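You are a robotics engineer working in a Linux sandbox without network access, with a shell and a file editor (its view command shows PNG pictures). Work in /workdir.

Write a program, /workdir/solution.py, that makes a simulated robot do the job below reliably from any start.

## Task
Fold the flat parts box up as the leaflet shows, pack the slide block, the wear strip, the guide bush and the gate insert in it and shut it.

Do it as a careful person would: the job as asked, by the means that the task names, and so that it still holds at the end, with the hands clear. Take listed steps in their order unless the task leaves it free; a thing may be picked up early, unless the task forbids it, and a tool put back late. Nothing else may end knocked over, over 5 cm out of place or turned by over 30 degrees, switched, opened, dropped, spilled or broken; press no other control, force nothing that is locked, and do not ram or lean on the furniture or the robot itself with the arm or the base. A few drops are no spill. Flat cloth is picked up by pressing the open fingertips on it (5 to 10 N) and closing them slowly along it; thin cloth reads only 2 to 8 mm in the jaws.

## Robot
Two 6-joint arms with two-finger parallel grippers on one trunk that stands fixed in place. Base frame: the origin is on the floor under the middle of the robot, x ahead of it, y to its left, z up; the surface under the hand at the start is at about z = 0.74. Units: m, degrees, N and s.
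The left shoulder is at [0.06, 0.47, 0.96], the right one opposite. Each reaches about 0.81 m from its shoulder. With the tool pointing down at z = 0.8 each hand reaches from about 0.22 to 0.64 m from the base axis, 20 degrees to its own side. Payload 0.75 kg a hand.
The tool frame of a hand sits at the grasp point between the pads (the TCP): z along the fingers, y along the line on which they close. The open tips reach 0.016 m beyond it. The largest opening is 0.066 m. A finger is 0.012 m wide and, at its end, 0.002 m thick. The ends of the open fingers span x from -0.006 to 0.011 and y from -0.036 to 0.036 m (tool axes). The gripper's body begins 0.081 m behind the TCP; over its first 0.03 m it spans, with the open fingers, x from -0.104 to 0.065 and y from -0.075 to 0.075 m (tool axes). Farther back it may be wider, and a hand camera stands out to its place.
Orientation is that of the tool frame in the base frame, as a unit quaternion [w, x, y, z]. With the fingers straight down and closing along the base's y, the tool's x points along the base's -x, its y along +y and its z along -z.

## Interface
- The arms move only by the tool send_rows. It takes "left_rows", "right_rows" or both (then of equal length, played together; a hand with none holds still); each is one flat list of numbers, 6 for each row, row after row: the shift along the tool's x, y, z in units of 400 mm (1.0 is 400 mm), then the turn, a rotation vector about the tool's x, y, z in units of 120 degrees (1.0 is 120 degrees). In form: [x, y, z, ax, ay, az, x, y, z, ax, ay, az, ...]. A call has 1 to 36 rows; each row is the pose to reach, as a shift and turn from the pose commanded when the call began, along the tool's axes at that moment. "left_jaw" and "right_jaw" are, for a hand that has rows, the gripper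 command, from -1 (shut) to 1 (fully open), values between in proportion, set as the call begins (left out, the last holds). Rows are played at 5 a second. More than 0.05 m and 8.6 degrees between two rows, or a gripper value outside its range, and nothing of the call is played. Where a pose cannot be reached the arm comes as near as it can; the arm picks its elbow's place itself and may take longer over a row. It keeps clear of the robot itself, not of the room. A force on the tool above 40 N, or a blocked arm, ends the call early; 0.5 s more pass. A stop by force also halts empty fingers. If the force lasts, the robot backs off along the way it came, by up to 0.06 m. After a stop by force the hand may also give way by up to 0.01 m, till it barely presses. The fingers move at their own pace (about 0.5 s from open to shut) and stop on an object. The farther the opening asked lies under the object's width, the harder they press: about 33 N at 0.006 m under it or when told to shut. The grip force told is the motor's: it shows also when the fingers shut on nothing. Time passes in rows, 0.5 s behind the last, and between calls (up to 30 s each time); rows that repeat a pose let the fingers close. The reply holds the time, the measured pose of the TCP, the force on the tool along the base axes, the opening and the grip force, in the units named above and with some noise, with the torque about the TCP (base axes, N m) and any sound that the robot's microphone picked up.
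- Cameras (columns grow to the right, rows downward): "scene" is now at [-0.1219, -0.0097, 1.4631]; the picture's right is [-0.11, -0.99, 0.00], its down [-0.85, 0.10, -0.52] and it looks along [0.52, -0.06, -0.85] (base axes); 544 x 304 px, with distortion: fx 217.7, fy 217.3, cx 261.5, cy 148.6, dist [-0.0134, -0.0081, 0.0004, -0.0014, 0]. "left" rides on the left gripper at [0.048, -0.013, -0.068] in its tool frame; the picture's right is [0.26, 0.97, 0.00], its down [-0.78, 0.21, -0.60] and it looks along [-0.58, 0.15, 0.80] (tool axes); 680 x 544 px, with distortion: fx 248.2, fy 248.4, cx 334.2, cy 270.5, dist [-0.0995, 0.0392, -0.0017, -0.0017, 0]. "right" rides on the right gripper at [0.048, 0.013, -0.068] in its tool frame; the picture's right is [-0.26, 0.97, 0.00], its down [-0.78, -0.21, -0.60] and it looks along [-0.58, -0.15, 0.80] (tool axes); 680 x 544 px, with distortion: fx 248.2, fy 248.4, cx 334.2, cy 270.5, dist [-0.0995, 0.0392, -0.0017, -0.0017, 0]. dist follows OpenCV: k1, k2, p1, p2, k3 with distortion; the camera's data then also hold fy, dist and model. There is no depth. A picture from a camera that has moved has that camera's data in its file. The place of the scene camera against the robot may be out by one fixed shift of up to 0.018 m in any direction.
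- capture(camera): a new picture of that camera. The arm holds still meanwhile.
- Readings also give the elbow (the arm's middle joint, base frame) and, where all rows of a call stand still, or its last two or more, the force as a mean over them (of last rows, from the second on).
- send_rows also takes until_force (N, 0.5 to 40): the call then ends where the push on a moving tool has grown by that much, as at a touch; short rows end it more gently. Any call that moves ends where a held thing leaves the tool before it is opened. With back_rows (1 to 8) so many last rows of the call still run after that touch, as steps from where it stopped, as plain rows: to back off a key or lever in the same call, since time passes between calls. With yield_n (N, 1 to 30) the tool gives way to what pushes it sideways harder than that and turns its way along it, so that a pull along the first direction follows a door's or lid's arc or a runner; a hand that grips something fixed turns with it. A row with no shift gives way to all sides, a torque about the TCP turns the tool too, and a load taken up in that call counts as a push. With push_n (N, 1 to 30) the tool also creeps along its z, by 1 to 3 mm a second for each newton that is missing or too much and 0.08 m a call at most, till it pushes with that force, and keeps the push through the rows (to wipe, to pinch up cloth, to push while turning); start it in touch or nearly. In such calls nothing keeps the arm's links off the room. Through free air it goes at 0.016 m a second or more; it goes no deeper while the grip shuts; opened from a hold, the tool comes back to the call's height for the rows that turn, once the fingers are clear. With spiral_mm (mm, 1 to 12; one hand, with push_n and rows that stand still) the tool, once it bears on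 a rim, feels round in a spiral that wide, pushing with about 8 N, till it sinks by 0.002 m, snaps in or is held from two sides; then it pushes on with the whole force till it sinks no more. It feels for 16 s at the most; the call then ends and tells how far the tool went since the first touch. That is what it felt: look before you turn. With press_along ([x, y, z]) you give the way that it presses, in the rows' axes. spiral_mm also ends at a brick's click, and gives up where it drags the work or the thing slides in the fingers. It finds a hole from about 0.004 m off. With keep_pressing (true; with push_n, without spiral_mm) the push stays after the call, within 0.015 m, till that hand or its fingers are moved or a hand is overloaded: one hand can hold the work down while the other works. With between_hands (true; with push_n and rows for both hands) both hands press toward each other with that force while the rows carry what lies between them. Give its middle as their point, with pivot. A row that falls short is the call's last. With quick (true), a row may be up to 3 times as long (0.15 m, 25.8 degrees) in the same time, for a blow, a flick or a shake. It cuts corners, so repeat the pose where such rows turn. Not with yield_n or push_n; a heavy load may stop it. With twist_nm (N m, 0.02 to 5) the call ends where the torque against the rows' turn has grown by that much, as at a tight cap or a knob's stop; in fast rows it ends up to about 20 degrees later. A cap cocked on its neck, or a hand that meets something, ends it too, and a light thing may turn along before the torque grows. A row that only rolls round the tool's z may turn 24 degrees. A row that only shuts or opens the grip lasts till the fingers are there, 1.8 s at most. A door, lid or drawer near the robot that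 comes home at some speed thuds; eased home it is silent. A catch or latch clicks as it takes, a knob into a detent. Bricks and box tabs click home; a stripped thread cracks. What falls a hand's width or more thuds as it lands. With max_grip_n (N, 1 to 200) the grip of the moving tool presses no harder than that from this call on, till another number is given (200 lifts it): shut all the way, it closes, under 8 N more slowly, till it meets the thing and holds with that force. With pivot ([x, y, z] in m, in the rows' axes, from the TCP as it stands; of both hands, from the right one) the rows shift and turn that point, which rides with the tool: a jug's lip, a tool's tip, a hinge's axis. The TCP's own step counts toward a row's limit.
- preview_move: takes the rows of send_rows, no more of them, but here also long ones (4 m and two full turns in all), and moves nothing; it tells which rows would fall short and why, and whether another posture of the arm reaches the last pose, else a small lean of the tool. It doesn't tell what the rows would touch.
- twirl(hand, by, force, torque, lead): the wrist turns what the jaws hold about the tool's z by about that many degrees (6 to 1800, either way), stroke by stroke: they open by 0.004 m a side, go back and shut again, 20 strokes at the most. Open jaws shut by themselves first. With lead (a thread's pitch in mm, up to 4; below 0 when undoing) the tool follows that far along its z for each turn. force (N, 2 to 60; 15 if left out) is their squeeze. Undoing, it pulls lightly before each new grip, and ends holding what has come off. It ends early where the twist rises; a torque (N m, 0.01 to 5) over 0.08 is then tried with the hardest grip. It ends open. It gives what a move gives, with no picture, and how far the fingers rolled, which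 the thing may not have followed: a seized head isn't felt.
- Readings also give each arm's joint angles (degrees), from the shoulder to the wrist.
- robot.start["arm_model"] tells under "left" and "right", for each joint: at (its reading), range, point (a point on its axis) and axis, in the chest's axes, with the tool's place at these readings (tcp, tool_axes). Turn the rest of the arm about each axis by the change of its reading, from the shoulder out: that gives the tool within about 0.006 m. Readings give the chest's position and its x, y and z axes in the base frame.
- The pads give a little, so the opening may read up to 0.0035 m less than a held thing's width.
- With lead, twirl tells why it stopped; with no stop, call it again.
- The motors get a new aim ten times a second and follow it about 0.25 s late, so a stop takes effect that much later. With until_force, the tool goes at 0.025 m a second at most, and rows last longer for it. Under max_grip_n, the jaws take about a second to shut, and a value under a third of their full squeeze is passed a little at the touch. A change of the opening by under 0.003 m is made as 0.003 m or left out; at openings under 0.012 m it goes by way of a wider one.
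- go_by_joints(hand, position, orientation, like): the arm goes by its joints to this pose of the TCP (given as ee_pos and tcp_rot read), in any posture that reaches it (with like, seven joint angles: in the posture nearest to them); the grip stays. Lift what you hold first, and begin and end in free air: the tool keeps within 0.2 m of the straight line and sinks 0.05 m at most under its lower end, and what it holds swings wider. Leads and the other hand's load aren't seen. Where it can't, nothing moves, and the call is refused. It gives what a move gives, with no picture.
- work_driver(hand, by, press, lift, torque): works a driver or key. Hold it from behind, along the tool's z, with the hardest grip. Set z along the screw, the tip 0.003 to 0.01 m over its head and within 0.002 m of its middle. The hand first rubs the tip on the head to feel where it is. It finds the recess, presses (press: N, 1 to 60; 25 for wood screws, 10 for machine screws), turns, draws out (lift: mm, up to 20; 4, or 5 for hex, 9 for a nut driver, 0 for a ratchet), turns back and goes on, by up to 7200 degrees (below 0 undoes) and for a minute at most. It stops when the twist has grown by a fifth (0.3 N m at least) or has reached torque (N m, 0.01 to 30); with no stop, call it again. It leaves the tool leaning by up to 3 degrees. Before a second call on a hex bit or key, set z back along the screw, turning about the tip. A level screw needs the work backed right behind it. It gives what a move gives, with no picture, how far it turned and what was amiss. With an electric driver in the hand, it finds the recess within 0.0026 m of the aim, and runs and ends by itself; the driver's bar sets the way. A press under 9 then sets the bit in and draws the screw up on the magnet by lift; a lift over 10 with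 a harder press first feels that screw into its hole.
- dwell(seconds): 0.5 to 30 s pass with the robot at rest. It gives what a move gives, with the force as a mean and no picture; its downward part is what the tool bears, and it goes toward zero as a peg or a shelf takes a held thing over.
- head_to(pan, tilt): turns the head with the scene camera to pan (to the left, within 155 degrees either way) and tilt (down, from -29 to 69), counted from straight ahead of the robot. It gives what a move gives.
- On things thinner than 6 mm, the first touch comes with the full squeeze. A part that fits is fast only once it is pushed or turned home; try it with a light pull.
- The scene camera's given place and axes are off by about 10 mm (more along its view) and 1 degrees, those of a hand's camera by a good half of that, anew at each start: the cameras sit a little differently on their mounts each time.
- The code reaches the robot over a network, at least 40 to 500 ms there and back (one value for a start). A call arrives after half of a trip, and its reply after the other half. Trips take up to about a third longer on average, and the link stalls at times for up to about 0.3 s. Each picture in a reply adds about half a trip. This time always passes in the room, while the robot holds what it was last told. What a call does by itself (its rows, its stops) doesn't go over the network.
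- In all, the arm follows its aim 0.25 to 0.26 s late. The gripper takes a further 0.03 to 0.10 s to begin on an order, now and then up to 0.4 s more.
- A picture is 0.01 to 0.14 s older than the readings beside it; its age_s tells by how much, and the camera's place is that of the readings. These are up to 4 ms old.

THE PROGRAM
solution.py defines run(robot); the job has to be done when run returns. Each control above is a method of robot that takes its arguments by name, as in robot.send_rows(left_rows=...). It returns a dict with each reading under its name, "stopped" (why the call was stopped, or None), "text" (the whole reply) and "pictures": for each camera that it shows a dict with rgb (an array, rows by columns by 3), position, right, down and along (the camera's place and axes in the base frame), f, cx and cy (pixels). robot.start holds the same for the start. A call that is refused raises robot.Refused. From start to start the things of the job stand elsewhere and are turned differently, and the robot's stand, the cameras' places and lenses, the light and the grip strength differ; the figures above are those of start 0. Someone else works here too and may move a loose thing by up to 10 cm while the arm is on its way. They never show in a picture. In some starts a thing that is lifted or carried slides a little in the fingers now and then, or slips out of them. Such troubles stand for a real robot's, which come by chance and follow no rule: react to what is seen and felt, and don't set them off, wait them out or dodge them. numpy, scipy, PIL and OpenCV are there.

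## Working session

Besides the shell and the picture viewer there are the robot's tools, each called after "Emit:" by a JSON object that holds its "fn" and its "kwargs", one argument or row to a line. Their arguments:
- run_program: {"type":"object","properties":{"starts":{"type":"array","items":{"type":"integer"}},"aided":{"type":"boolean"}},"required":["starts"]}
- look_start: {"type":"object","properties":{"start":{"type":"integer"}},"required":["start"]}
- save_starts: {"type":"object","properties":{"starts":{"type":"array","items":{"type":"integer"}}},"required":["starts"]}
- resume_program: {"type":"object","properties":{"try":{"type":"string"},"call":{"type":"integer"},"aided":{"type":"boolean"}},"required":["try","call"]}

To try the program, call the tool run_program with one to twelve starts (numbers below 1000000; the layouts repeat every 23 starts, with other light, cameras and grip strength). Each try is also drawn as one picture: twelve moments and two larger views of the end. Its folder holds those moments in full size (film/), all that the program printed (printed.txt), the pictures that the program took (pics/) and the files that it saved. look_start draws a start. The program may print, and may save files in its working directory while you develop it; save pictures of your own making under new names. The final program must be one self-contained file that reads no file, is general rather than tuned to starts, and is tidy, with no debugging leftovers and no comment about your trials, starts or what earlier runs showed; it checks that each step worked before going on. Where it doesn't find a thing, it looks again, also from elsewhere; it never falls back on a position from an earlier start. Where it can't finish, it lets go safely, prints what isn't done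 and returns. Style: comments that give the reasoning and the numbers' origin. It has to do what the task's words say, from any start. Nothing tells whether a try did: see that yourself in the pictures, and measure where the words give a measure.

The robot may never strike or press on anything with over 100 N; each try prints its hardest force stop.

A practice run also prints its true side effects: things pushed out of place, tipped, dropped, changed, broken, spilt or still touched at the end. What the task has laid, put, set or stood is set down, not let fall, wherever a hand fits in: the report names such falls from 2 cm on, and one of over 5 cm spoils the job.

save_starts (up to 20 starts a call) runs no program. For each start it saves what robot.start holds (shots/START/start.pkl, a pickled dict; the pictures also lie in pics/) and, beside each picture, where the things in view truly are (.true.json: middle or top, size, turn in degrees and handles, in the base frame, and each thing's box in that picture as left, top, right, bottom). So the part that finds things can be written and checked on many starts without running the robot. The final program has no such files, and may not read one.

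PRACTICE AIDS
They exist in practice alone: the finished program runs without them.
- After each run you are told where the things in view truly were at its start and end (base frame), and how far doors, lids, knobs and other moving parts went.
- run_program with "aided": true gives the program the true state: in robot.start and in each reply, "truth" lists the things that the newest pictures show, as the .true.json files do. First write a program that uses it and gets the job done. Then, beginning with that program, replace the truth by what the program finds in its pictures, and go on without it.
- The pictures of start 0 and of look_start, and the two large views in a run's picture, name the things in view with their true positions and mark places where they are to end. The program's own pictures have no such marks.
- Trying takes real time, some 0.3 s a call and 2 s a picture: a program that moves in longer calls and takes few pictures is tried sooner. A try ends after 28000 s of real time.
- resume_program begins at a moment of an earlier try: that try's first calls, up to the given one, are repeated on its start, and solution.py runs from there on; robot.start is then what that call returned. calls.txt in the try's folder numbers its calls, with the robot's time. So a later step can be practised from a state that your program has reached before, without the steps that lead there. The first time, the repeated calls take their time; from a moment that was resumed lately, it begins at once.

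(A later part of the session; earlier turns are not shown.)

Emit:
{"fn": "resume_program", "kwargs": {
  "try": "072_start16",
  "call": 454,
  "aided": true
}}

```text
start 16: the program ran to its end; ended at 818 s after 129 calls; force stops 0; side effects: none; picture: runs/074_start16/film.png
truly, at the start (base frame, m): flat parts box middle [0.489, -0.229, 0.741], turned 142.0 degrees; slide block middle [0.517, 0.026, 0.761], turned 160.0 degrees; flat parts box inside top [0.488, -0.23, 0.743], turned 142.0 degrees; wear strip middle [0.46, 0.139, 0.76], turned 160.0 degrees; guide bush middle [0.431, 0.058, 0.761], turned 160.0 degrees; gate insert middle [0.547, 0.108, 0.76], turned 160.0 degrees; grey kit board middle [0.492, 0.091, 0.746], turned 160.0 degrees; flat parts box right back ear middle [0.338, -0.233, 0.741], turned to 0.0 degrees (shut 90.0, open 0.0); flat parts box back wall middle [0.43, -0.305, 0.741], turned to -0.0 degrees (shut 90.0, open 0.0); flat parts box right side middle [0.397, -0.157, 0.741], turned to 0.0 degrees (shut 90.0, open 0.0); flat parts box right lid wing middle [0.289, -0.314, 0.741], turned to 0.0 degrees (shut 90.0, open 0.0); flat parts box lid middle [0.374, -0.377, 0.741], turned to 0.0 degrees (shut 90.0, open 0.0); flat parts box right front ear middle [0.457, -0.081, 0.741], turned to -0.0 degrees (shut 90.0, open 0.0); flat parts box left back ear middle [0.522, -0.375, 0.741], turned to 0.0 degrees (shut 90.0, open 0.0); flat parts box front wall middle [0.548, -0.153, 0.741], turned to -0.0 degrees (shut 90.0, open 0.0); flat parts box left side middle [0.58, -0.3, 0.741], turned to 0.0 degrees (shut 90.0, open 0.0)
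truly, at the end (base frame, m): flat parts box middle [0.361, -0.169, 0.741], turned -88.0 degrees; slide block middle [0.517, 0.028, 0.761], turned 160.0 degrees; flat parts box inside top [0.363, -0.169, 0.743], turned -88.0 degrees; wear strip middle [0.46, 0.141, 0.76], turned 161.0 degrees; guide bush middle [0.431, 0.059, 0.761], turned 161.0 degrees; gate insert middle [0.546, 0.11, 0.76], turned 160.0 degrees; flat parts box right side middle [0.365, -0.261, 0.766], turned to 88.9 degrees (shut 90.0, open 0.0); flat parts box right front ear middle [0.295, -0.234, 0.767], turned to 89.6 degrees (shut 90.0, open 0.0); flat parts box wall top middle [0.293, -0.171, 0.791], turned to 81.6 degrees (shut 90.0, open 0.0); flat parts box right back ear middle [0.436, -0.231, 0.767], turned to 80.2 degrees (shut 90.0, open 0.0); flat parts box inner wall middle [0.297, -0.171, 0.767], turned to 97.5 degrees (shut 90.0, open 0.0); flat parts box front wall middle [0.289, -0.171, 0.766], turned to 89.5 degrees (shut 90.0, open 0.0); flat parts box left front ear middle [0.291, -0.109, 0.767], turned to 89.6 degrees (shut 90.0, open 0.0); flat parts box right lid wing middle [0.555, -0.267, 0.742], turned to 0.2 degrees (shut 90.0, open 0.0); flat parts box back wall middle [0.457, -0.165, 0.741], turned to -0.0 degrees (shut 90.0, open 0.0); grey kit board middle [0.492, 0.092, 0.746], turned 161.0 degrees
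truly, parts that move: flat parts box right back ear turns from 90 (shut) to 0 (open) degrees: 0 at the start, -23.7 to 155.9 on the way, 80.2 at the end; flat parts box back wall turns from 90 (shut) to 0 (open) degrees: -0 at the start, -1.1 to 1 on the way, -0 at the end; flat parts box right side turns from 90 (shut) to 0 (open) degrees: 0 at the start, 0 to 147.9 on the way, 88.9 at the end; flat parts box right lid wing turns from 90 (shut) to 0 (open) degrees: 0 at the start, -0.1 to 0.2 on the way, 0.2 at the end; flat parts box lid turns from 90 (shut) to 0 (open) degrees: 0 at the start, -0.2 to 0.1 on the way, 0 at the end; flat parts box right front ear turns from 90 (shut) to 0 (open) degrees: -0 at the start, -23.5 to 154.5 on the way, 89.6 at the end; flat parts box left back ear turns from 90 (shut) to 0 (open) degrees: 0 at the start, -18.7 to 157.6 on the way, 81.2 at the end; flat parts box front wall turns from 90 (shut) to 0 (open) degrees: -0 at the start, -0.9 to 90.6 on the way, 89.5 at the end
```

```bash
cd /workdir; ls -lt --time-style=full-iso runs | head -4
```

```text
total 396
drwxr-xr-x 4 agent agent  4096 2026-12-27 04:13:22.609055529 +0000 074_start16
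drwxr-xr-x 4 agent agent  4096 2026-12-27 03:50:41.285116665 +0000 073_start17
drwxr-xr-x 4 agent agent 12288 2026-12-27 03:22:28.141192702 +0000 072_start13
```

```bash
cd /workdir; wc -l src/*.py dev/*.py; ls runs | tail -30
```

```text
    86 src/a_head.py
   150 src/b_box.py
   108 src/c_view.py
   292 src/d_arm.py
   166 src/e_see.py
    85 src/f_survey.py
    70 src/g_follow.py
    71 src/h_bench.py
   267 src/i_fold.py
   112 src/j_roll.py
    50 src/k_pack.py
    70 src/m_shut.py
   381 src/n_job.py
    41 dev/armfit.py
    39 dev/base0.py
    90 dev/dbg.py
    20 dev/e.py
    20 dev/ev.py
    28 dev/fit0.py
    45 dev/kin.py
     8 dev/layouts.py
   296 dev/lib_old.py
    15 dev/load.py
    15 dev/mont.py
   109 dev/old_fold.py
    14 dev/ortho.py
    27 dev/show.py
     2 dev/sub.py
    14 dev/util0.py
    24 dev/vload.py
  2715 total
059_start0
060_start0
061_start0
062_start0
063_start0
064_start0
065_start0
066_start0
067_start0
068_start0
069_start0
070_start0
070_start2
070_start8
071_start0
071_start11
071_start14
071_start2
071_start3
071_start8
072_start10
072_start12
072_start13
072_start16
072_start17
072_start20
072_start3
072_start5
073_start17
074_start16
```

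```bash
cd /workdir; cat src/a_head.py src/b_box.py src/c_view.py
```

```text
import numpy as np
import cv2
from scipy.ndimage import map_coordinates
from scipy.spatial.transform import Rotation

MM = 0.001
DEG = np.pi / 180
X, Y, Z = np.eye(3)
TABLE = 0.74


class GiveUp(Exception):
    """The job cannot be finished; the text says why."""


class Mishap(Exception):
    """A move did not go as planned; the step is looked at and tried again."""


# ---------------------------------------------------------------- rigid motions
def unit(v):
    v = np.asarray(v, float)
    return v / np.linalg.norm(v)


def turn(rotvec):
    """Rotation matrix of a rotation vector (Rodrigues)."""
    x, y, z = rotvec
    a = (x * x + y * y + z * z) ** 0.5
    if a < 1e-12:
        return np.eye(3)
    K = np.array([[0, -z, y], [z, 0, -x], [-y, x, 0]]) / a
    return np.eye(3) + np.sin(a) * K + (1 - np.cos(a)) * K @ K


def rotvec_of(R):
    return Rotation.from_matrix(R).as_rotvec()


def pose(R=None, p=(0, 0, 0)):
    T = np.eye(4)
    T[:3, :3] = np.eye(3) if R is None else R
    T[:3, 3] = p
    return T


def inverse(T):
    return pose(T[:3, :3].T, -T[:3, :3].T @ T[:3, 3])


def carry(T, points):
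    return np.asarray(points, float) @ T[:3, :3].T + T[:3, 3]


def nudge(v):
    """Pose of a small shift v[:3] and turn v[3:]."""
    return pose(turn(v[3:]), v[:3])


def about(point, rotvec):
    """Turn about an axis through a point."""
    R = turn(rotvec)
    return pose(R, point - R @ point)


def axes(z, y):
    """Tool axes with the fingers along z, closing as nearly along y as that allows."""
    z = unit(z)
    y = unit(y - z * np.dot(y, z))
    return np.column_stack([np.cross(y, z), y, z])


def wrap(angle):
    return (angle + np.pi) % (2 * np.pi) - np.pi


def least_squares(residuals, x, steps=4, h=1e-5):
    """Gauss-Newton; returns the solution and its covariance."""
    x = np.array(x, float)
    for _ in range(steps):
        r = residuals(x)
        J = np.column_stack([(residuals(x + h * e) - r) / h for e in np.eye(len(x))])
        covariance = np.linalg.inv(J.T @ J)
        x -= covariance @ J.T @ r
    return x, covariance


# ---------------------------------------------------------------- the box
# Box axes: origin on the table under the floor's middle, X to the box's right, Y toward the
# lid. The die-cut outline (mm) was measured on rectified pictures of the flat blank.
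CARD = 2.8 * MM


def both_sides(points):
    """Whole outline from its right half."""
    return points + [(-x, y) for x, y in points[::-1]]


# name: parent, direction away from the crease, the crease's distance along it, convex pieces
PANELS = {
    "floor": (None, None, 0, [both_sides([(91.4, -71.4), (91.4, 71.4)])]),
    "front": ("floor", -Y, 71.4, [both_sides([(91.8, -120.4), (91.8, -71.4)])]),
    "top": ("front", -Y, 120.4, [both_sides([(87.7, -127.4), (87.7, -120.4)])]),
    "inner": ("top", -Y, 127.4, [both_sides([(84.6, -172.5), (87.7, -127.4)])] + [
        [(s * 34, -175.4), (s * 66, -175.4), (s * 68, -172.5), (s * 32, -172.5)] for s in (1, -1)]),
    "back": ("floor", Y, 71.4, [both_sides([(91.4, 71.4), (91.4, 120.4)])]),
    "lid": ("back", Y, 120.4, [both_sides([(87, 120.4), (87, 253.2)])]),
    "flap": ("lid", Y, 253.2, [both_sides([(81, 253.2), (71, 294)])]),
}
SIDES = {"right": 1, "left": -1}
for _name, _s in SIDES.items():
    for _panel, _parent, _out, _crease, _outline in (
        ("side", "floor", _s * X, 91.4, [(91.4, -68.1), (140.7, -68.1), (140.7, 68.1), (91.4, 68.1)]),
        ("front ear", _name + " side", -Y, 68,
         [(94.5, -127.2), (128.6, -127.2), (138.8, -107), (138.8, -68), (94.5, -68)]),
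        ("back ear", _name + " side", Y, 68,
         [(94.5, 68), (138.8, 68), (138.8, 104.4), (128.8, 124), (94.5, 124)]),
        ("wing", "lid", _s * X, 87,
         [(87, 126), (96, 128.4), (106.4, 136.6), (117.3, 151.3), (127.8, 171), (127.8, 230.3), (87, 246.7)]),
    ):
        PANELS[f"{_name} {_panel}"] = (_parent, _out, _crease, [[(_s * x, y) for x, y in _outline]])
CREASES = list(PANELS)[1:]
SLOTS = [[(s * 31.8, -66.8), (s * 68.3, -66.8), (s * 68.3, -62.3), (s * 31.8, -62.3)] for s in (1, -1)]


def crease_line(name):
    """A point on a crease and its axis in the flat blank; a positive turn folds inward."""
    _, out, distance, _ = PANELS[name]
    return out * distance * MM + Z * CARD / 2, np.cross(out, Z)


class Box:
    """Where the box stands and how far each crease is folded (radians)."""

    def __init__(self, x, y, yaw, folds=None):
        self.x, self.y, self.yaw = x, y, yaw
        self.folds = dict.fromkeys(CREASES, 0.0)
        self.folds.update(folds or {})

    def changed(self, folds=None, shift=(0, 0, 0)):
        return Box(self.x + shift[0], self.y + shift[1], self.yaw + shift[2], {**self.folds, **(folds or {})})

    @property
    def frame(self):
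        return pose(turn(Z * self.yaw), (self.x, self.y, TABLE))

    def bent(self, **degrees):
        return self.changed({name.replace("_", " "): angle * DEG for name, angle in degrees.items()})

    def panel_poses(self):
        """For each panel, the motion that takes flat-blank coordinates to the base frame."""
        poses = {"floor": self.frame}
        for name in CREASES:
            point, axis = crease_line(name)
            poses[name] = poses[PANELS[name][0]] @ about(point, axis * self.folds[name])
        return poses

    def rims(self, panels=PANELS):
        poses = self.panel_poses()
        return np.vstack([carry(poses[name], RIMS[name][0]) for name in panels])


def blend(a, b, share):
    """A box part of the way from one state to another."""
    return a.changed({n: a.folds[n] + share * (b.folds[n] - a.folds[n]) for n in CREASES},
                     share * np.array([b.x - a.x, b.y - a.y, wrap(b.yaw - a.yaw)]))


def panel_length(name):
    _, out, distance, pieces = PANELS[name]
    return (max(np.dot(corner, out[:2]) for corner in pieces[0]) - distance) * MM


def family(name):
    """A panel and all that hangs on it."""
    return [name] + [n for child in CREASES if PANELS[child][0] == name for n in family(child)]


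def anticlockwise(outline):
    P = np.array(outline, float) * MM
    Q = np.roll(P, -1, 0)
    return P if np.sum(P[:, 0] * Q[:, 1] - P[:, 1] * Q[:, 0]) > 0 else P[::-1]


NOTHING, CUT, OUTER, WHITE = range(4)


def prism(name, outline):
    """Planes n.p <= d of a convex piece of card, and what each shows: a face, a fold or a cut edge."""
    P = anticlockwise(outline)
    E = np.roll(P, -1, 0) - P
    N = np.column_stack([E[:, 1], -E[:, 0], 0 * E[:, 0]]) / np.linalg.norm(E, axis=1)[:, None]
    creases = [PANELS[n][1:3] for n in CREASES if name in (n, PANELS[n][0])]
    creased = [any(abs(middle @ out[:2] / MM - distance) < 0.3 for out, distance in creases) for middle in P + E / 2]
    return np.vstack([Z, -Z, N]), np.r_[CARD, 0, np.sum(N[:, :2] * P, 1)], np.r_[WHITE, OUTER, np.where(creased, OUTER, CUT)]


def rim_points(outlines, spacing=4 * MM):
    """Points on both rims of the cut edges, with the edge's direction."""
    points, directions = [], []
    for outline in outlines:
        P = anticlockwise(outline)
        for a, b in zip(P, np.roll(P, -1, 0)):
            n = max(1, int(np.linalg.norm(b - a) / spacing))
            for z in (CARD, 0):
                points += [np.r_[a + (b - a) * (k + 0.5) / n, z] for k in range(n)]
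                directions += [np.r_[unit(b - a), 0]] * n
    return np.array(points), np.array(directions)


PRISMS = [(name, *prism(name, piece)) for name in PANELS for piece in PANELS[name][3]]
RIMS = {name: rim_points(PANELS[name][3] + (SLOTS if name == "floor" else [])) for name in PANELS}


def cast_rays(poses, origin, rays):
    """What each ray from the origin meets first on the box, and how far away."""
    kind = np.full(len(rays), NOTHING)
    depth = np.full(len(rays), np.inf)
    for name, normals, offsets, kinds in PRISMS:
        T = poses[name]
        o, d = T[:3, :3].T @ (origin - T[:3, 3]), rays @ T[:3, :3]
        rate = d @ normals.T
        rate[np.abs(rate) < 1e-9] = 1e-9
        t = (offsets - normals @ o) / rate
        entries = np.where(rate < 0, t, -np.inf)
        entry, leave = entries.max(1), np.where(rate > 0, t, np.inf).min(1)
        hit = (entry < leave) & (entry > 0) & (entry < depth)
        # The outside is white too, but it looks so only where it faces the ceiling's light.
        face = np.where((kinds == OUTER) & (normals @ T[2, :3] > 0.3), WHITE, kinds)[entries.argmax(1)]
        if name == "floor":
            at = (o + d * np.where(hit, entry, 0)[:, None]) / MM
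            (x0, y0), _, (x1, y1), _ = SLOTS[0]
            face[(np.abs(at[:, 0]) > x0) & (np.abs(at[:, 0]) < x1) & (at[:, 1] > y0) & (at[:, 1] < y1)] = CUT
        kind[hit], depth[hit] = face[hit], entry[hit]
    return kind, depth


# ---------------------------------------------------------------- pictures
class View:
    """One picture with its lens and its camera's pose (x right, y down, z along)."""

    def __init__(self, picture):
        self.rgb = np.asarray(picture["rgb"])
        self.focal = np.array([picture["f"], picture.get("fy", picture["f"])])
        self.centre = np.array([picture["cx"], picture["cy"]])
        self.dist = np.array(picture.get("dist", np.zeros(5)), float)
        R = np.column_stack([picture["right"], picture["down"], picture["along"]])
        self.camera = pose(Rotation.from_matrix(R).as_matrix(), picture["position"])
        smooth = cv2.GaussianBlur(self.rgb.astype(np.float32), (0, 0), 0.7)
        # The card's white face is twice as bright in blue as the wood or its own cut edge,
        # whatever the colour cast; so the blue channel carries its outline.
        self.blue = smooth[..., 2]
        self.log_blue = {width: cv2.GaussianBlur(np.log(self.blue + 10), (0, 0), width / 2) for width in (2, 4)}
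        # The robot is black: wide dark patches hide the scene and their borders are no card edges.
        brightness = smooth.max(2)
        dark = (brightness < 0.36 * np.percentile(brightness, 92)).astype(np.uint8)
        dark = cv2.morphologyEx(dark, cv2.MORPH_OPEN, np.ones((9, 9), np.uint8))
        self.hidden = cv2.dilate(dark, np.ones((7, 7), np.uint8)) > 0

    def distort(self, xy):
        k1, k2, p1, p2, k3 = self.dist
        x, y = xy[..., 0], xy[..., 1]
        r2 = x * x + y * y
        gain = 1 + r2 * (k1 + r2 * (k2 + r2 * k3))
        return np.stack([x * gain + 2 * p1 * x * y + p2 * (r2 + 2 * x * x),
                         y * gain + 2 * p2 * x * y + p1 * (r2 + 2 * y * y)], -1)

    def project(self, points, camera=None):
        """Pixels of base-frame points; points behind the camera land far outside the picture."""
        camera = self.camera if camera is None else camera
        c = (np.asarray(points, float) - camera[:3, 3]) @ camera[:3, :3]
        xy = np.clip(c[..., :2] / np.maximum(c[..., 2:], 1e-4), -4, 4)
        return np.where(c[..., 2:] > 1e-4, self.distort(xy) * self.focal + self.centre, -1e4)

    def rays(self, pixels, camera=None):
        camera = self.camera if camera is None else camera
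        aim = (np.asarray(pixels, float) - self.centre) / self.focal
        xy = aim.copy()
        for _ in range(25):
            xy += 0.6 * (aim - self.distort(xy))
        d = np.concatenate([xy, np.ones_like(xy[..., :1])], -1)
        return d / np.linalg.norm(d, axis=-1, keepdims=True) @ camera[:3, :3].T

    def shows(self, pixels, border=3):
        """Which pixels lie in the picture and are not covered by the robot."""
        h, w = self.hidden.shape
        u, v = pixels[..., 0], pixels[..., 1]
        inside = (u >= border) & (v >= border) & (u < w - 1 - border) & (v < h - 1 - border)
        return inside & ~self.hidden[np.clip(v + 0.5, 0, h - 1).astype(int), np.clip(u + 0.5, 0, w - 1).astype(int)]

    def sample(self, image, pixels):
        return map_coordinates(image, [pixels[..., 1], pixels[..., 0]], order=1, mode="nearest")


class Outline:
    """The borders of the white face that a view should show for a supposed box."""

    def __init__(self, view, box, camera=None, panels=PANELS):
        self.view = view
        camera = view.camera if camera is None else camera
        poses = box.panel_poses()
        self.panel = np.concatenate([[list(PANELS).index(name)] * len(RIMS[name][0]) for name in panels])
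        self.local = np.vstack([RIMS[name][0] for name in panels])
        self.points = points = np.vstack([carry(poses[name], RIMS[name][0]) for name in panels])
        along = np.vstack([RIMS[name][1] @ poses[name][:3, :3].T for name in panels])
        self.pixels = view.project(points, camera)
        tangent = view.project(points + along * 0.2 * MM, camera) - self.pixels
        self.normals = tangent[:, ::-1] * [1, -1] / (np.linalg.norm(tangent, axis=1)[:, None] + 1e-9)
        self.range = np.linalg.norm(points - camera[:3, 3], axis=1)
        self.keep(view.shows(self.pixels))
        beside = np.vstack([self.pixels - 0.4 * self.normals, self.pixels + 0.4 * self.normals])
        kind, depth = cast_rays(poses, camera[:3, 3], view.rays(beside, camera))
        kind, depth = kind.reshape(2, -1), depth.reshape(2, -1)
        self.normals[kind[1] == WHITE] *= -1
        self.keep((kind.max(0) == WHITE) & (kind.min(0) <= CUT) & (depth.min(0) > self.range - 3 * MM))

    def keep(self, chosen):
        for field in ("panel", "local", "points", "pixels", "normals", "range"):
            setattr(self, field, getattr(self, field)[chosen])

    def predicted(self, poses, camera):
        T = np.array([poses[name] for name in PANELS])[self.panel]
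        return self.view.project(np.einsum("nij,nj->ni", T[:, :3, :3], self.local) + T[:, :3, 3], camera)

    def snap(self, reach):
        """Move each point along its normal to the best bright-to-dark step within reach pixels."""
        steps = np.arange(-reach - 1.5, reach + 1.6, 0.5)
        lines = self.pixels[:, None] + steps[:, None] * self.normals[:, None]
        aside = (self.normals[:, ::-1] * [1, -1])[:, None]
        level = sum(self.view.sample(self.view.blue, lines + k * aside) for k in (-1, 0, 1)) / 3
        drop = level[:, :-4] - level[:, 4:]
        contrast = drop / (level[:, :-4] + 10)
        merit = drop * np.exp(-0.5 * (steps[2:-2] / (reach + 1)) ** 2) * self.view.shows(lines[:, 2:-2], 1)
        peak = (drop[:, 1:-1] >= drop[:, :-2]) & (drop[:, 1:-1] >= drop[:, 2:])
        best = np.where(peak, merit[:, 1:-1], -1).argmax(1) + 1
        rows = np.arange(len(best))
        a, b, c = (drop[rows, best + k] for k in (-1, 0, 1))
        self.offset = steps[best + 2] + 0.25 * np.clip((a - c) / np.minimum(a - 2 * b + c, -1e-6), -1, 1)
        self.found = (contrast[rows, best] > 0.09) & (merit[rows, best] > 0) & peak[rows, best - 1]
        self.targets = self.pixels + self.offset[:, None] * self.normals

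    def misfit(self, poses, camera):
        return np.sum((self.predicted(poses, camera) - self.targets) * self.normals, 1) * self.found
```

```bash
cd /workdir; cat src/d_arm.py
```

```text
# ---------------------------------------------------------------- the arms
# Link sizes and joint ranges follow from robot.start["arm_model"].
UPPER_ARM, ELBOW_SET, FOREARM, HAND = 0.3059, 11.31 * DEG, 0.300, 0.1997
RANGES = np.radians([[-175, 175], [-104, 70], [2, 178], [-175, 175], [-105, 126], [-175, 175]])
# Friction leaves each joint this far short of its aim, and gravity pulls it this far beyond it
# for each metre that the hand stands out from it (aim against reading, over free moves).
DEAD_BAND = np.radians([0.1, 0.75, 0.35, 0.17, 0.25, 0.17])
SAG = np.radians([0, 2.5, 1.7, 1.0, 1.0, 0])
# The servos' stiffness (N m a radian), from the readings while pressing on the table.
STIFFNESS = np.array([43, 265, 227, 10.4, 37, 10.4])
# The robot's own deck overhangs the table out to x = 0.15, and its arms will not go nearer.
DECK_EDGE = 0.15
OPEN = 66 * MM
FULL_GRIP = 200
LONGEST_ROW = (45 * MM, 8 * DEG)
# Middle of a fingertip's end in tool axes, the jaws shut; the end is 10 mm wide.
TIP = np.array([3.2, 0, 16]) * MM


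def finger(side, opening=OPEN):
    """End of the inner face of the finger on the tool's +y (1) or -y (-1) side."""
    return TIP + Y * side * opening / 2


def placed(point, R, at=TIP):
    """Tool pose with axes R that brings the tool point `at` to a point."""
    return pose(R, point - R @ at)


def raised(T, height):
    return pose(None, Z * height) @ T


def backed(T, distance):
    return T @ pose(None, -Z * distance)


def heading(angle):
    return np.array([np.cos(angle), np.sin(angle), 0])


def leaning(tilt, toward, y):
    """Tool axes with the hand leaning from upright toward a level direction."""
    return axes(-Z * np.cos(tilt) - unit(toward) * np.sin(tilt), y)


# Corners of the gripper's body and of the wrist behind it, from the robot's description.
BODY = np.array([(x, y, z) for x in (-0.104, 0.065) for y in (-0.075, 0.075) for z in (-0.081, -0.111)]
                + [(x, y, -HAND) for x in (-0.04, 0.04) for y in (-0.04, 0.04)])


def hand_balls(T, opening):
    """The hand as spheres (centres, radii): slide rail, brackets, wrist and the tapering fingers."""
    balls = [(0, y, -100, 26) for y in (-50, -25, 0, 25, 50)] + [(-50, 0, -110, 30), (-78, 0, -110, 30), (45, 0, -88, 25)]
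    balls += [(0, 0, z, 40) for z in (-140, -180, -220)]
    balls += [(x, s * (opening / MM / 2 + r), z, r) for s in (1, -1)
              for x, z, r in ((3, 10, 4), (2, -5, 8), (0, -25, 13), (0, -50, 18), (0, -70, 20))]
    balls = np.array(balls) * MM
    return carry(T, balls[:, :3]), balls[:, 3]


def clearance(T, opening, points):
    centres, radii = hand_balls(T, opening)
    return (np.linalg.norm(centres[:, None] - points, axis=2) - radii[:, None]).min()


class Push:
    """A tool pose in which the tool point `at` also presses with a force (N, base axes)."""

    def __init__(self, T, force=(0, 0, 0), at=TIP):
        self.T, self.force, self.at = T, np.asarray(force, float), at


def between(A, B, share):
    return pose(A[:3, :3] @ turn(share * rotvec_of(A[:3, :3].T @ B[:3, :3])), A[:3, 3] + share * (B[:3, 3] - A[:3, 3]))


def apart(A, B):
    return np.linalg.norm(A[:3, 3] - B[:3, 3]), np.linalg.norm(rotvec_of(A[:3, :3].T @ B[:3, :3]))


def line(A, B, step=10 * MM):
    """Poses from just after A to B, a step (or 0.6 degrees for each of its mm) apart."""
    shift, angle = apart(A, B)
    n = int(max(shift / step, angle / min(7 * DEG, step * 10)) + 0.999) or 1
    return [between(A, B, k / n) for k in range(1, n + 1)]


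class Arm:
    """One arm: its kinematics, what calibration found, and what it was last told."""

    def __init__(self, name):
        self.name = name
        self.side = 1 if name == "left" else -1
        self.shoulder = np.array([0.06, 0.47 * self.side, 0.96])
        g = self.side
        view = np.column_stack([[0.256 * g, 0.9667, 0], [-0.7757, 0.2055 * g, -0.5968], [-0.577, 0.1526 * g, 0.8024]])
        self.mount = pose(Rotation.from_matrix(view).as_matrix(), [0.0475, -0.0127 * g, -0.0673])
        self.zero_errors = np.zeros(6)   # true joint angles less their readings
        self.mount_error = np.zeros(6)
        self.lead = np.zeros(6)          # how far the aim is set ahead, against friction
        self.trim = np.zeros(6)
        self.told = self.goal = self.aim = self.aim_joints = self.joints = self.read_pose = self.force = self.width = None

    def forward(self, q):
        g = -self.side
        R = turn(Z * g * q[0])
        elbow = self.shoulder + R @ turn(Y * (q[1] + ELBOW_SET)) @ Z * UPPER_ARM
        R = R @ turn(Y * (q[1] + q[2]))
        wrist = elbow + R[:, 2] * FOREARM
        R = R @ turn(Z * g * q[3]) @ turn(Y * q[4]) @ turn(Z * g * q[5])
        return pose(R, wrist + R[:, 2] * HAND)

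    def jacobian(self, q, at):
        """Shift of a tool point (rows 0 to 2) and turn of the tool (3 to 5) for each joint."""
        T = self.forward(q)
        moved = [self.forward(q + 1e-4 * e) for e in np.eye(6)]
        return np.column_stack([np.r_[carry(M, at) - carry(T, at), rotvec_of(M[:3, :3] @ T[:3, :3].T)] for M in moved]) / 1e-4

    def give(self, push, direction):
        """How far (m) a newton along a direction moves the pressing point against the servos."""
        return np.sum((direction @ self.jacobian(self.solve(push.T), push.at)[:3]) ** 2 / STIFFNESS)

    def solve(self, T):
        """True joint angles for a tool pose, elbow up and wrist bent down; None if out of reach."""
        g = -self.side
        w = T[:3, 3] - T[:3, 2] * HAND - self.shoulder
        d = np.linalg.norm(w)
        if not 0.1 < d < UPPER_ARM + FOREARM - 0.2 * MM:
            return None
        heading, pitch = np.arctan2(w[1], w[0]), np.arctan2(np.hypot(w[0], w[1]), w[2])
        q2 = pitch - np.arccos((UPPER_ARM ** 2 + d * d - FOREARM ** 2) / (2 * UPPER_ARM * d)) - ELBOW_SET
        q3 = pitch + np.arccos((FOREARM ** 2 + d * d - UPPER_ARM ** 2) / (2 * FOREARM * d)) - q2
        M = (turn(Z * heading) @ turn(Y * (q2 + q3))).T @ T[:3, :3]
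        return np.array([g * heading, q2, q3, g * np.arctan2(M[1, 2], M[0, 2]), np.arccos(np.clip(M[2, 2], -1, 1)),
                         g * np.arctan2(M[2, 1], -M[2, 0])])

    def ease(self, T):
        """How far (radians) a pose keeps from the joints' stops, the stretched elbow and wrist, and the deck."""
        q = self.solve(T)
        if q is None:
            return -1.0
        q = q - self.zero_errors
        return min((q - RANGES[:, 0]).min(), (RANGES[:, 1] - q).min(), q[2] - 22 * DEG, q[4] - 8 * DEG,
                   (carry(T, BODY)[:, 0].min() - DECK_EDGE + 10 * MM) * DEG / (2 * MM))

    def path_ease(self, path):
        """The least ease along a path; none if a joint would have to flip on the way."""
        ease = min(self.ease(T) for T in path)
        if ease > 0 and np.abs(np.diff([self.solve(T) for T in path], axis=0)).max() > 150 * DEG:
            return -1.0
        return ease

    def read(self, reply):
        w, x, y, z = reply[self.name + "_tcp_rot"]
        self.read_pose = pose(Rotation.from_quat([x, y, z, w]).as_matrix(), reply[self.name + "_ee_pos"])
        self.joints = np.radians(np.delete(reply[self.name + "_joint angles"], 2))
        self.force = np.array(reply.get(self.name + "_mean force", reply[self.name + "_force"]))
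        self.width = reply[self.name + "_width"]

    def corrected(self, joints, read_pose, zero_errors):
        return self.forward(joints + zero_errors) @ inverse(self.forward(joints)) @ read_pose

    @property
    def tool(self):
        """Where the tool truly is."""
        return self.corrected(self.joints, self.read_pose, self.zero_errors)

    @property
    def camera(self):
        return self.tool @ self.mount @ nudge(self.mount_error)

    def lag(self, at=TIP):
        """From where a tool point is to where it was sent."""
        return carry(self.aim, at) - carry(self.tool, at)

    def restart(self):
        """After a stop the robot counts rows from where the hand stands."""
        self.told, self.aim, self.aim_joints = self.read_pose, self.tool, self.joints + self.zero_errors
        self.goal, self.lead, self.trim = Push(self.aim), np.zeros(6), np.zeros(6)

    def order_for(self, goal):
        """The pose to ask for so that the tool, coming from its last aim, truly gets to a pose or Push."""
        self.goal = goal if isinstance(goal, Push) else Push(goal)
        T = self.goal.T
        q = self.solve(T)
        if q is None:
            raise Mishap(f"the {self.name} hand cannot reach {np.round(T[:3, 3], 3)}")
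        if self.aim_joints is not None:
            self.lead = np.clip(self.lead + 4 * (q - self.aim_joints), -DEAD_BAND, DEAD_BAND)
        self.aim, self.aim_joints = T, q
        levers = -self.jacobian(q, -0.09 * Z)[2]
        strain = self.goal.force @ self.jacobian(q, self.goal.at)[:3] / STIFFNESS
        # Pressing down takes the arm's weight off its joints, and with it part of their friction.
        lead = self.lead * np.clip(1 + self.goal.force[2] / 40, 0.5, 1)
        return self.forward(q - self.zero_errors - SAG * levers + strain + lead + self.trim)

    def correct(self, at):
        """Shift the joints' aims by what the readings still lack; a degree counts as a millimetre."""
        tool = self.tool
        weights = np.r_[[1 / MM] * 3, [1 / DEG] * 3]
        J = self.jacobian(self.aim_joints, at) * weights[:, None]
        miss = np.r_[carry(self.aim, at) - carry(tool, at), rotvec_of(self.aim[:3, :3] @ tool[:3, :3].T)] * weights
        lack = np.linalg.solve(J.T @ J + np.eye(6) / DEG ** 2, J.T @ miss)
        off = np.abs(lack) * np.linalg.norm(J, axis=0) > 0.4
        pulling = self.lead * np.sign(lack) > 0.5 * DEAD_BAND
        self.trim = np.clip(self.trim + lack * (off & pulling), -1.5 * DEG, 1.5 * DEG)
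        self.lead = np.where(off & ~pulling, DEAD_BAND * np.sign(lack), self.lead)


class Hands:
    """Sends the moves of both arms and keeps their readings."""

    def __init__(self, robot):
        self.robot = robot
        self.left, self.right = self.arms = Arm("left"), Arm("right")
        self.clicks = 0
        self.take(robot.start)
        for arm in self.arms:
            arm.restart()

    def take(self, reply):
        self.reply = reply
        self.clicks += reply["text"].count("click")
        for arm in self.arms:
            arm.read(reply)

    def send(self, control, arm, **call):
        try:
            self.take(control(**call))
            trouble = self.reply["stopped"] or ("out of reach" in self.reply["text"] and "out of reach")
            if trouble: log('   STOP', news(self.reply))  #DBG
        except self.robot.Refused as refusal:
            trouble = f"refused: {refusal}"
        if trouble:
            for each in self.arms:
                if each is arm or f"{each.name} hand" in self.reply["text"]:
                    each.restart()
            raise Mishap(trouble)

    def go(self, arm, T):
        """Travel through free air, by the joints."""
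        arm.trim = np.zeros(6)
        arm.told = arm.order_for(T)
        x, y, z, w = Rotation.from_matrix(arm.told[:3, :3]).as_quat()
        self.send(self.robot.go_by_joints, arm, hand=arm.name, position=arm.told[:3, 3].tolist(), orientation=[w, x, y, z],
                  like=np.insert(np.degrees(arm.aim_joints), 2, 0).tolist())

    def play(self, arm, path, jaw=None, **options):
        """Play tool poses or Pushes at five a second; the jaws get their new opening as the first begins."""
        orders = [arm.told]
        try:
            for goal in path:
                last, new = orders[-1], arm.order_for(goal)
                n = 1 + int(max(np.divide(apart(last, new), LONGEST_ROW)))
                orders += [between(last, new, (i + 1) / n) for i in range(n)]
        except Mishap:
            arm.restart()
            raise
        if jaw is not None:
            options[arm.name + "_jaw"] = float(np.clip(2 * jaw / OPEN - 1, -1, 1))
        for first in range(1, len(orders), 36):
            steps = [inverse(arm.told) @ order for order in orders[first:first + 36]]
            arm.told = orders[first + len(steps) - 1]
            options[arm.name + "_rows"] = [float(r) for T in steps for r in (*T[:3, 3] / 0.4, *rotvec_of(T[:3, :3]) / (120 * DEG))]
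            self.send(self.robot.send_rows, arm, **options)

    def move(self, arm, *poses, step=10 * MM, **options):
        """Straight lines through the poses."""
        path = [arm.aim]
        for T in poses:
            path += line(path[-1], T, step)
        self.play(arm, path[1:], **options)

    def set_jaws(self, arm, opening, squeeze=FULL_GRIP):
        self.play(arm, [arm.goal], opening, max_grip_n=squeeze)

    def settle(self, arm, at=TIP, within=1.2 * MM):
        """In free air: work off what friction has left of the last move."""
        for _ in range(4):
            if np.linalg.norm(arm.lag(at)) < within:
                break
            arm.correct(at)
            self.play(arm, [arm.aim])

    def look(self, arm):
        """A picture from a hand; opening the jaws clears the view and lets the arm come to rest."""
        self.set_jaws(arm, OPEN)
        view = View(self.robot.capture(camera=arm.name)["pictures"][arm.name])
        view.camera = arm.camera
        keep(self, view, arm.name)  #DBG
        return view
```

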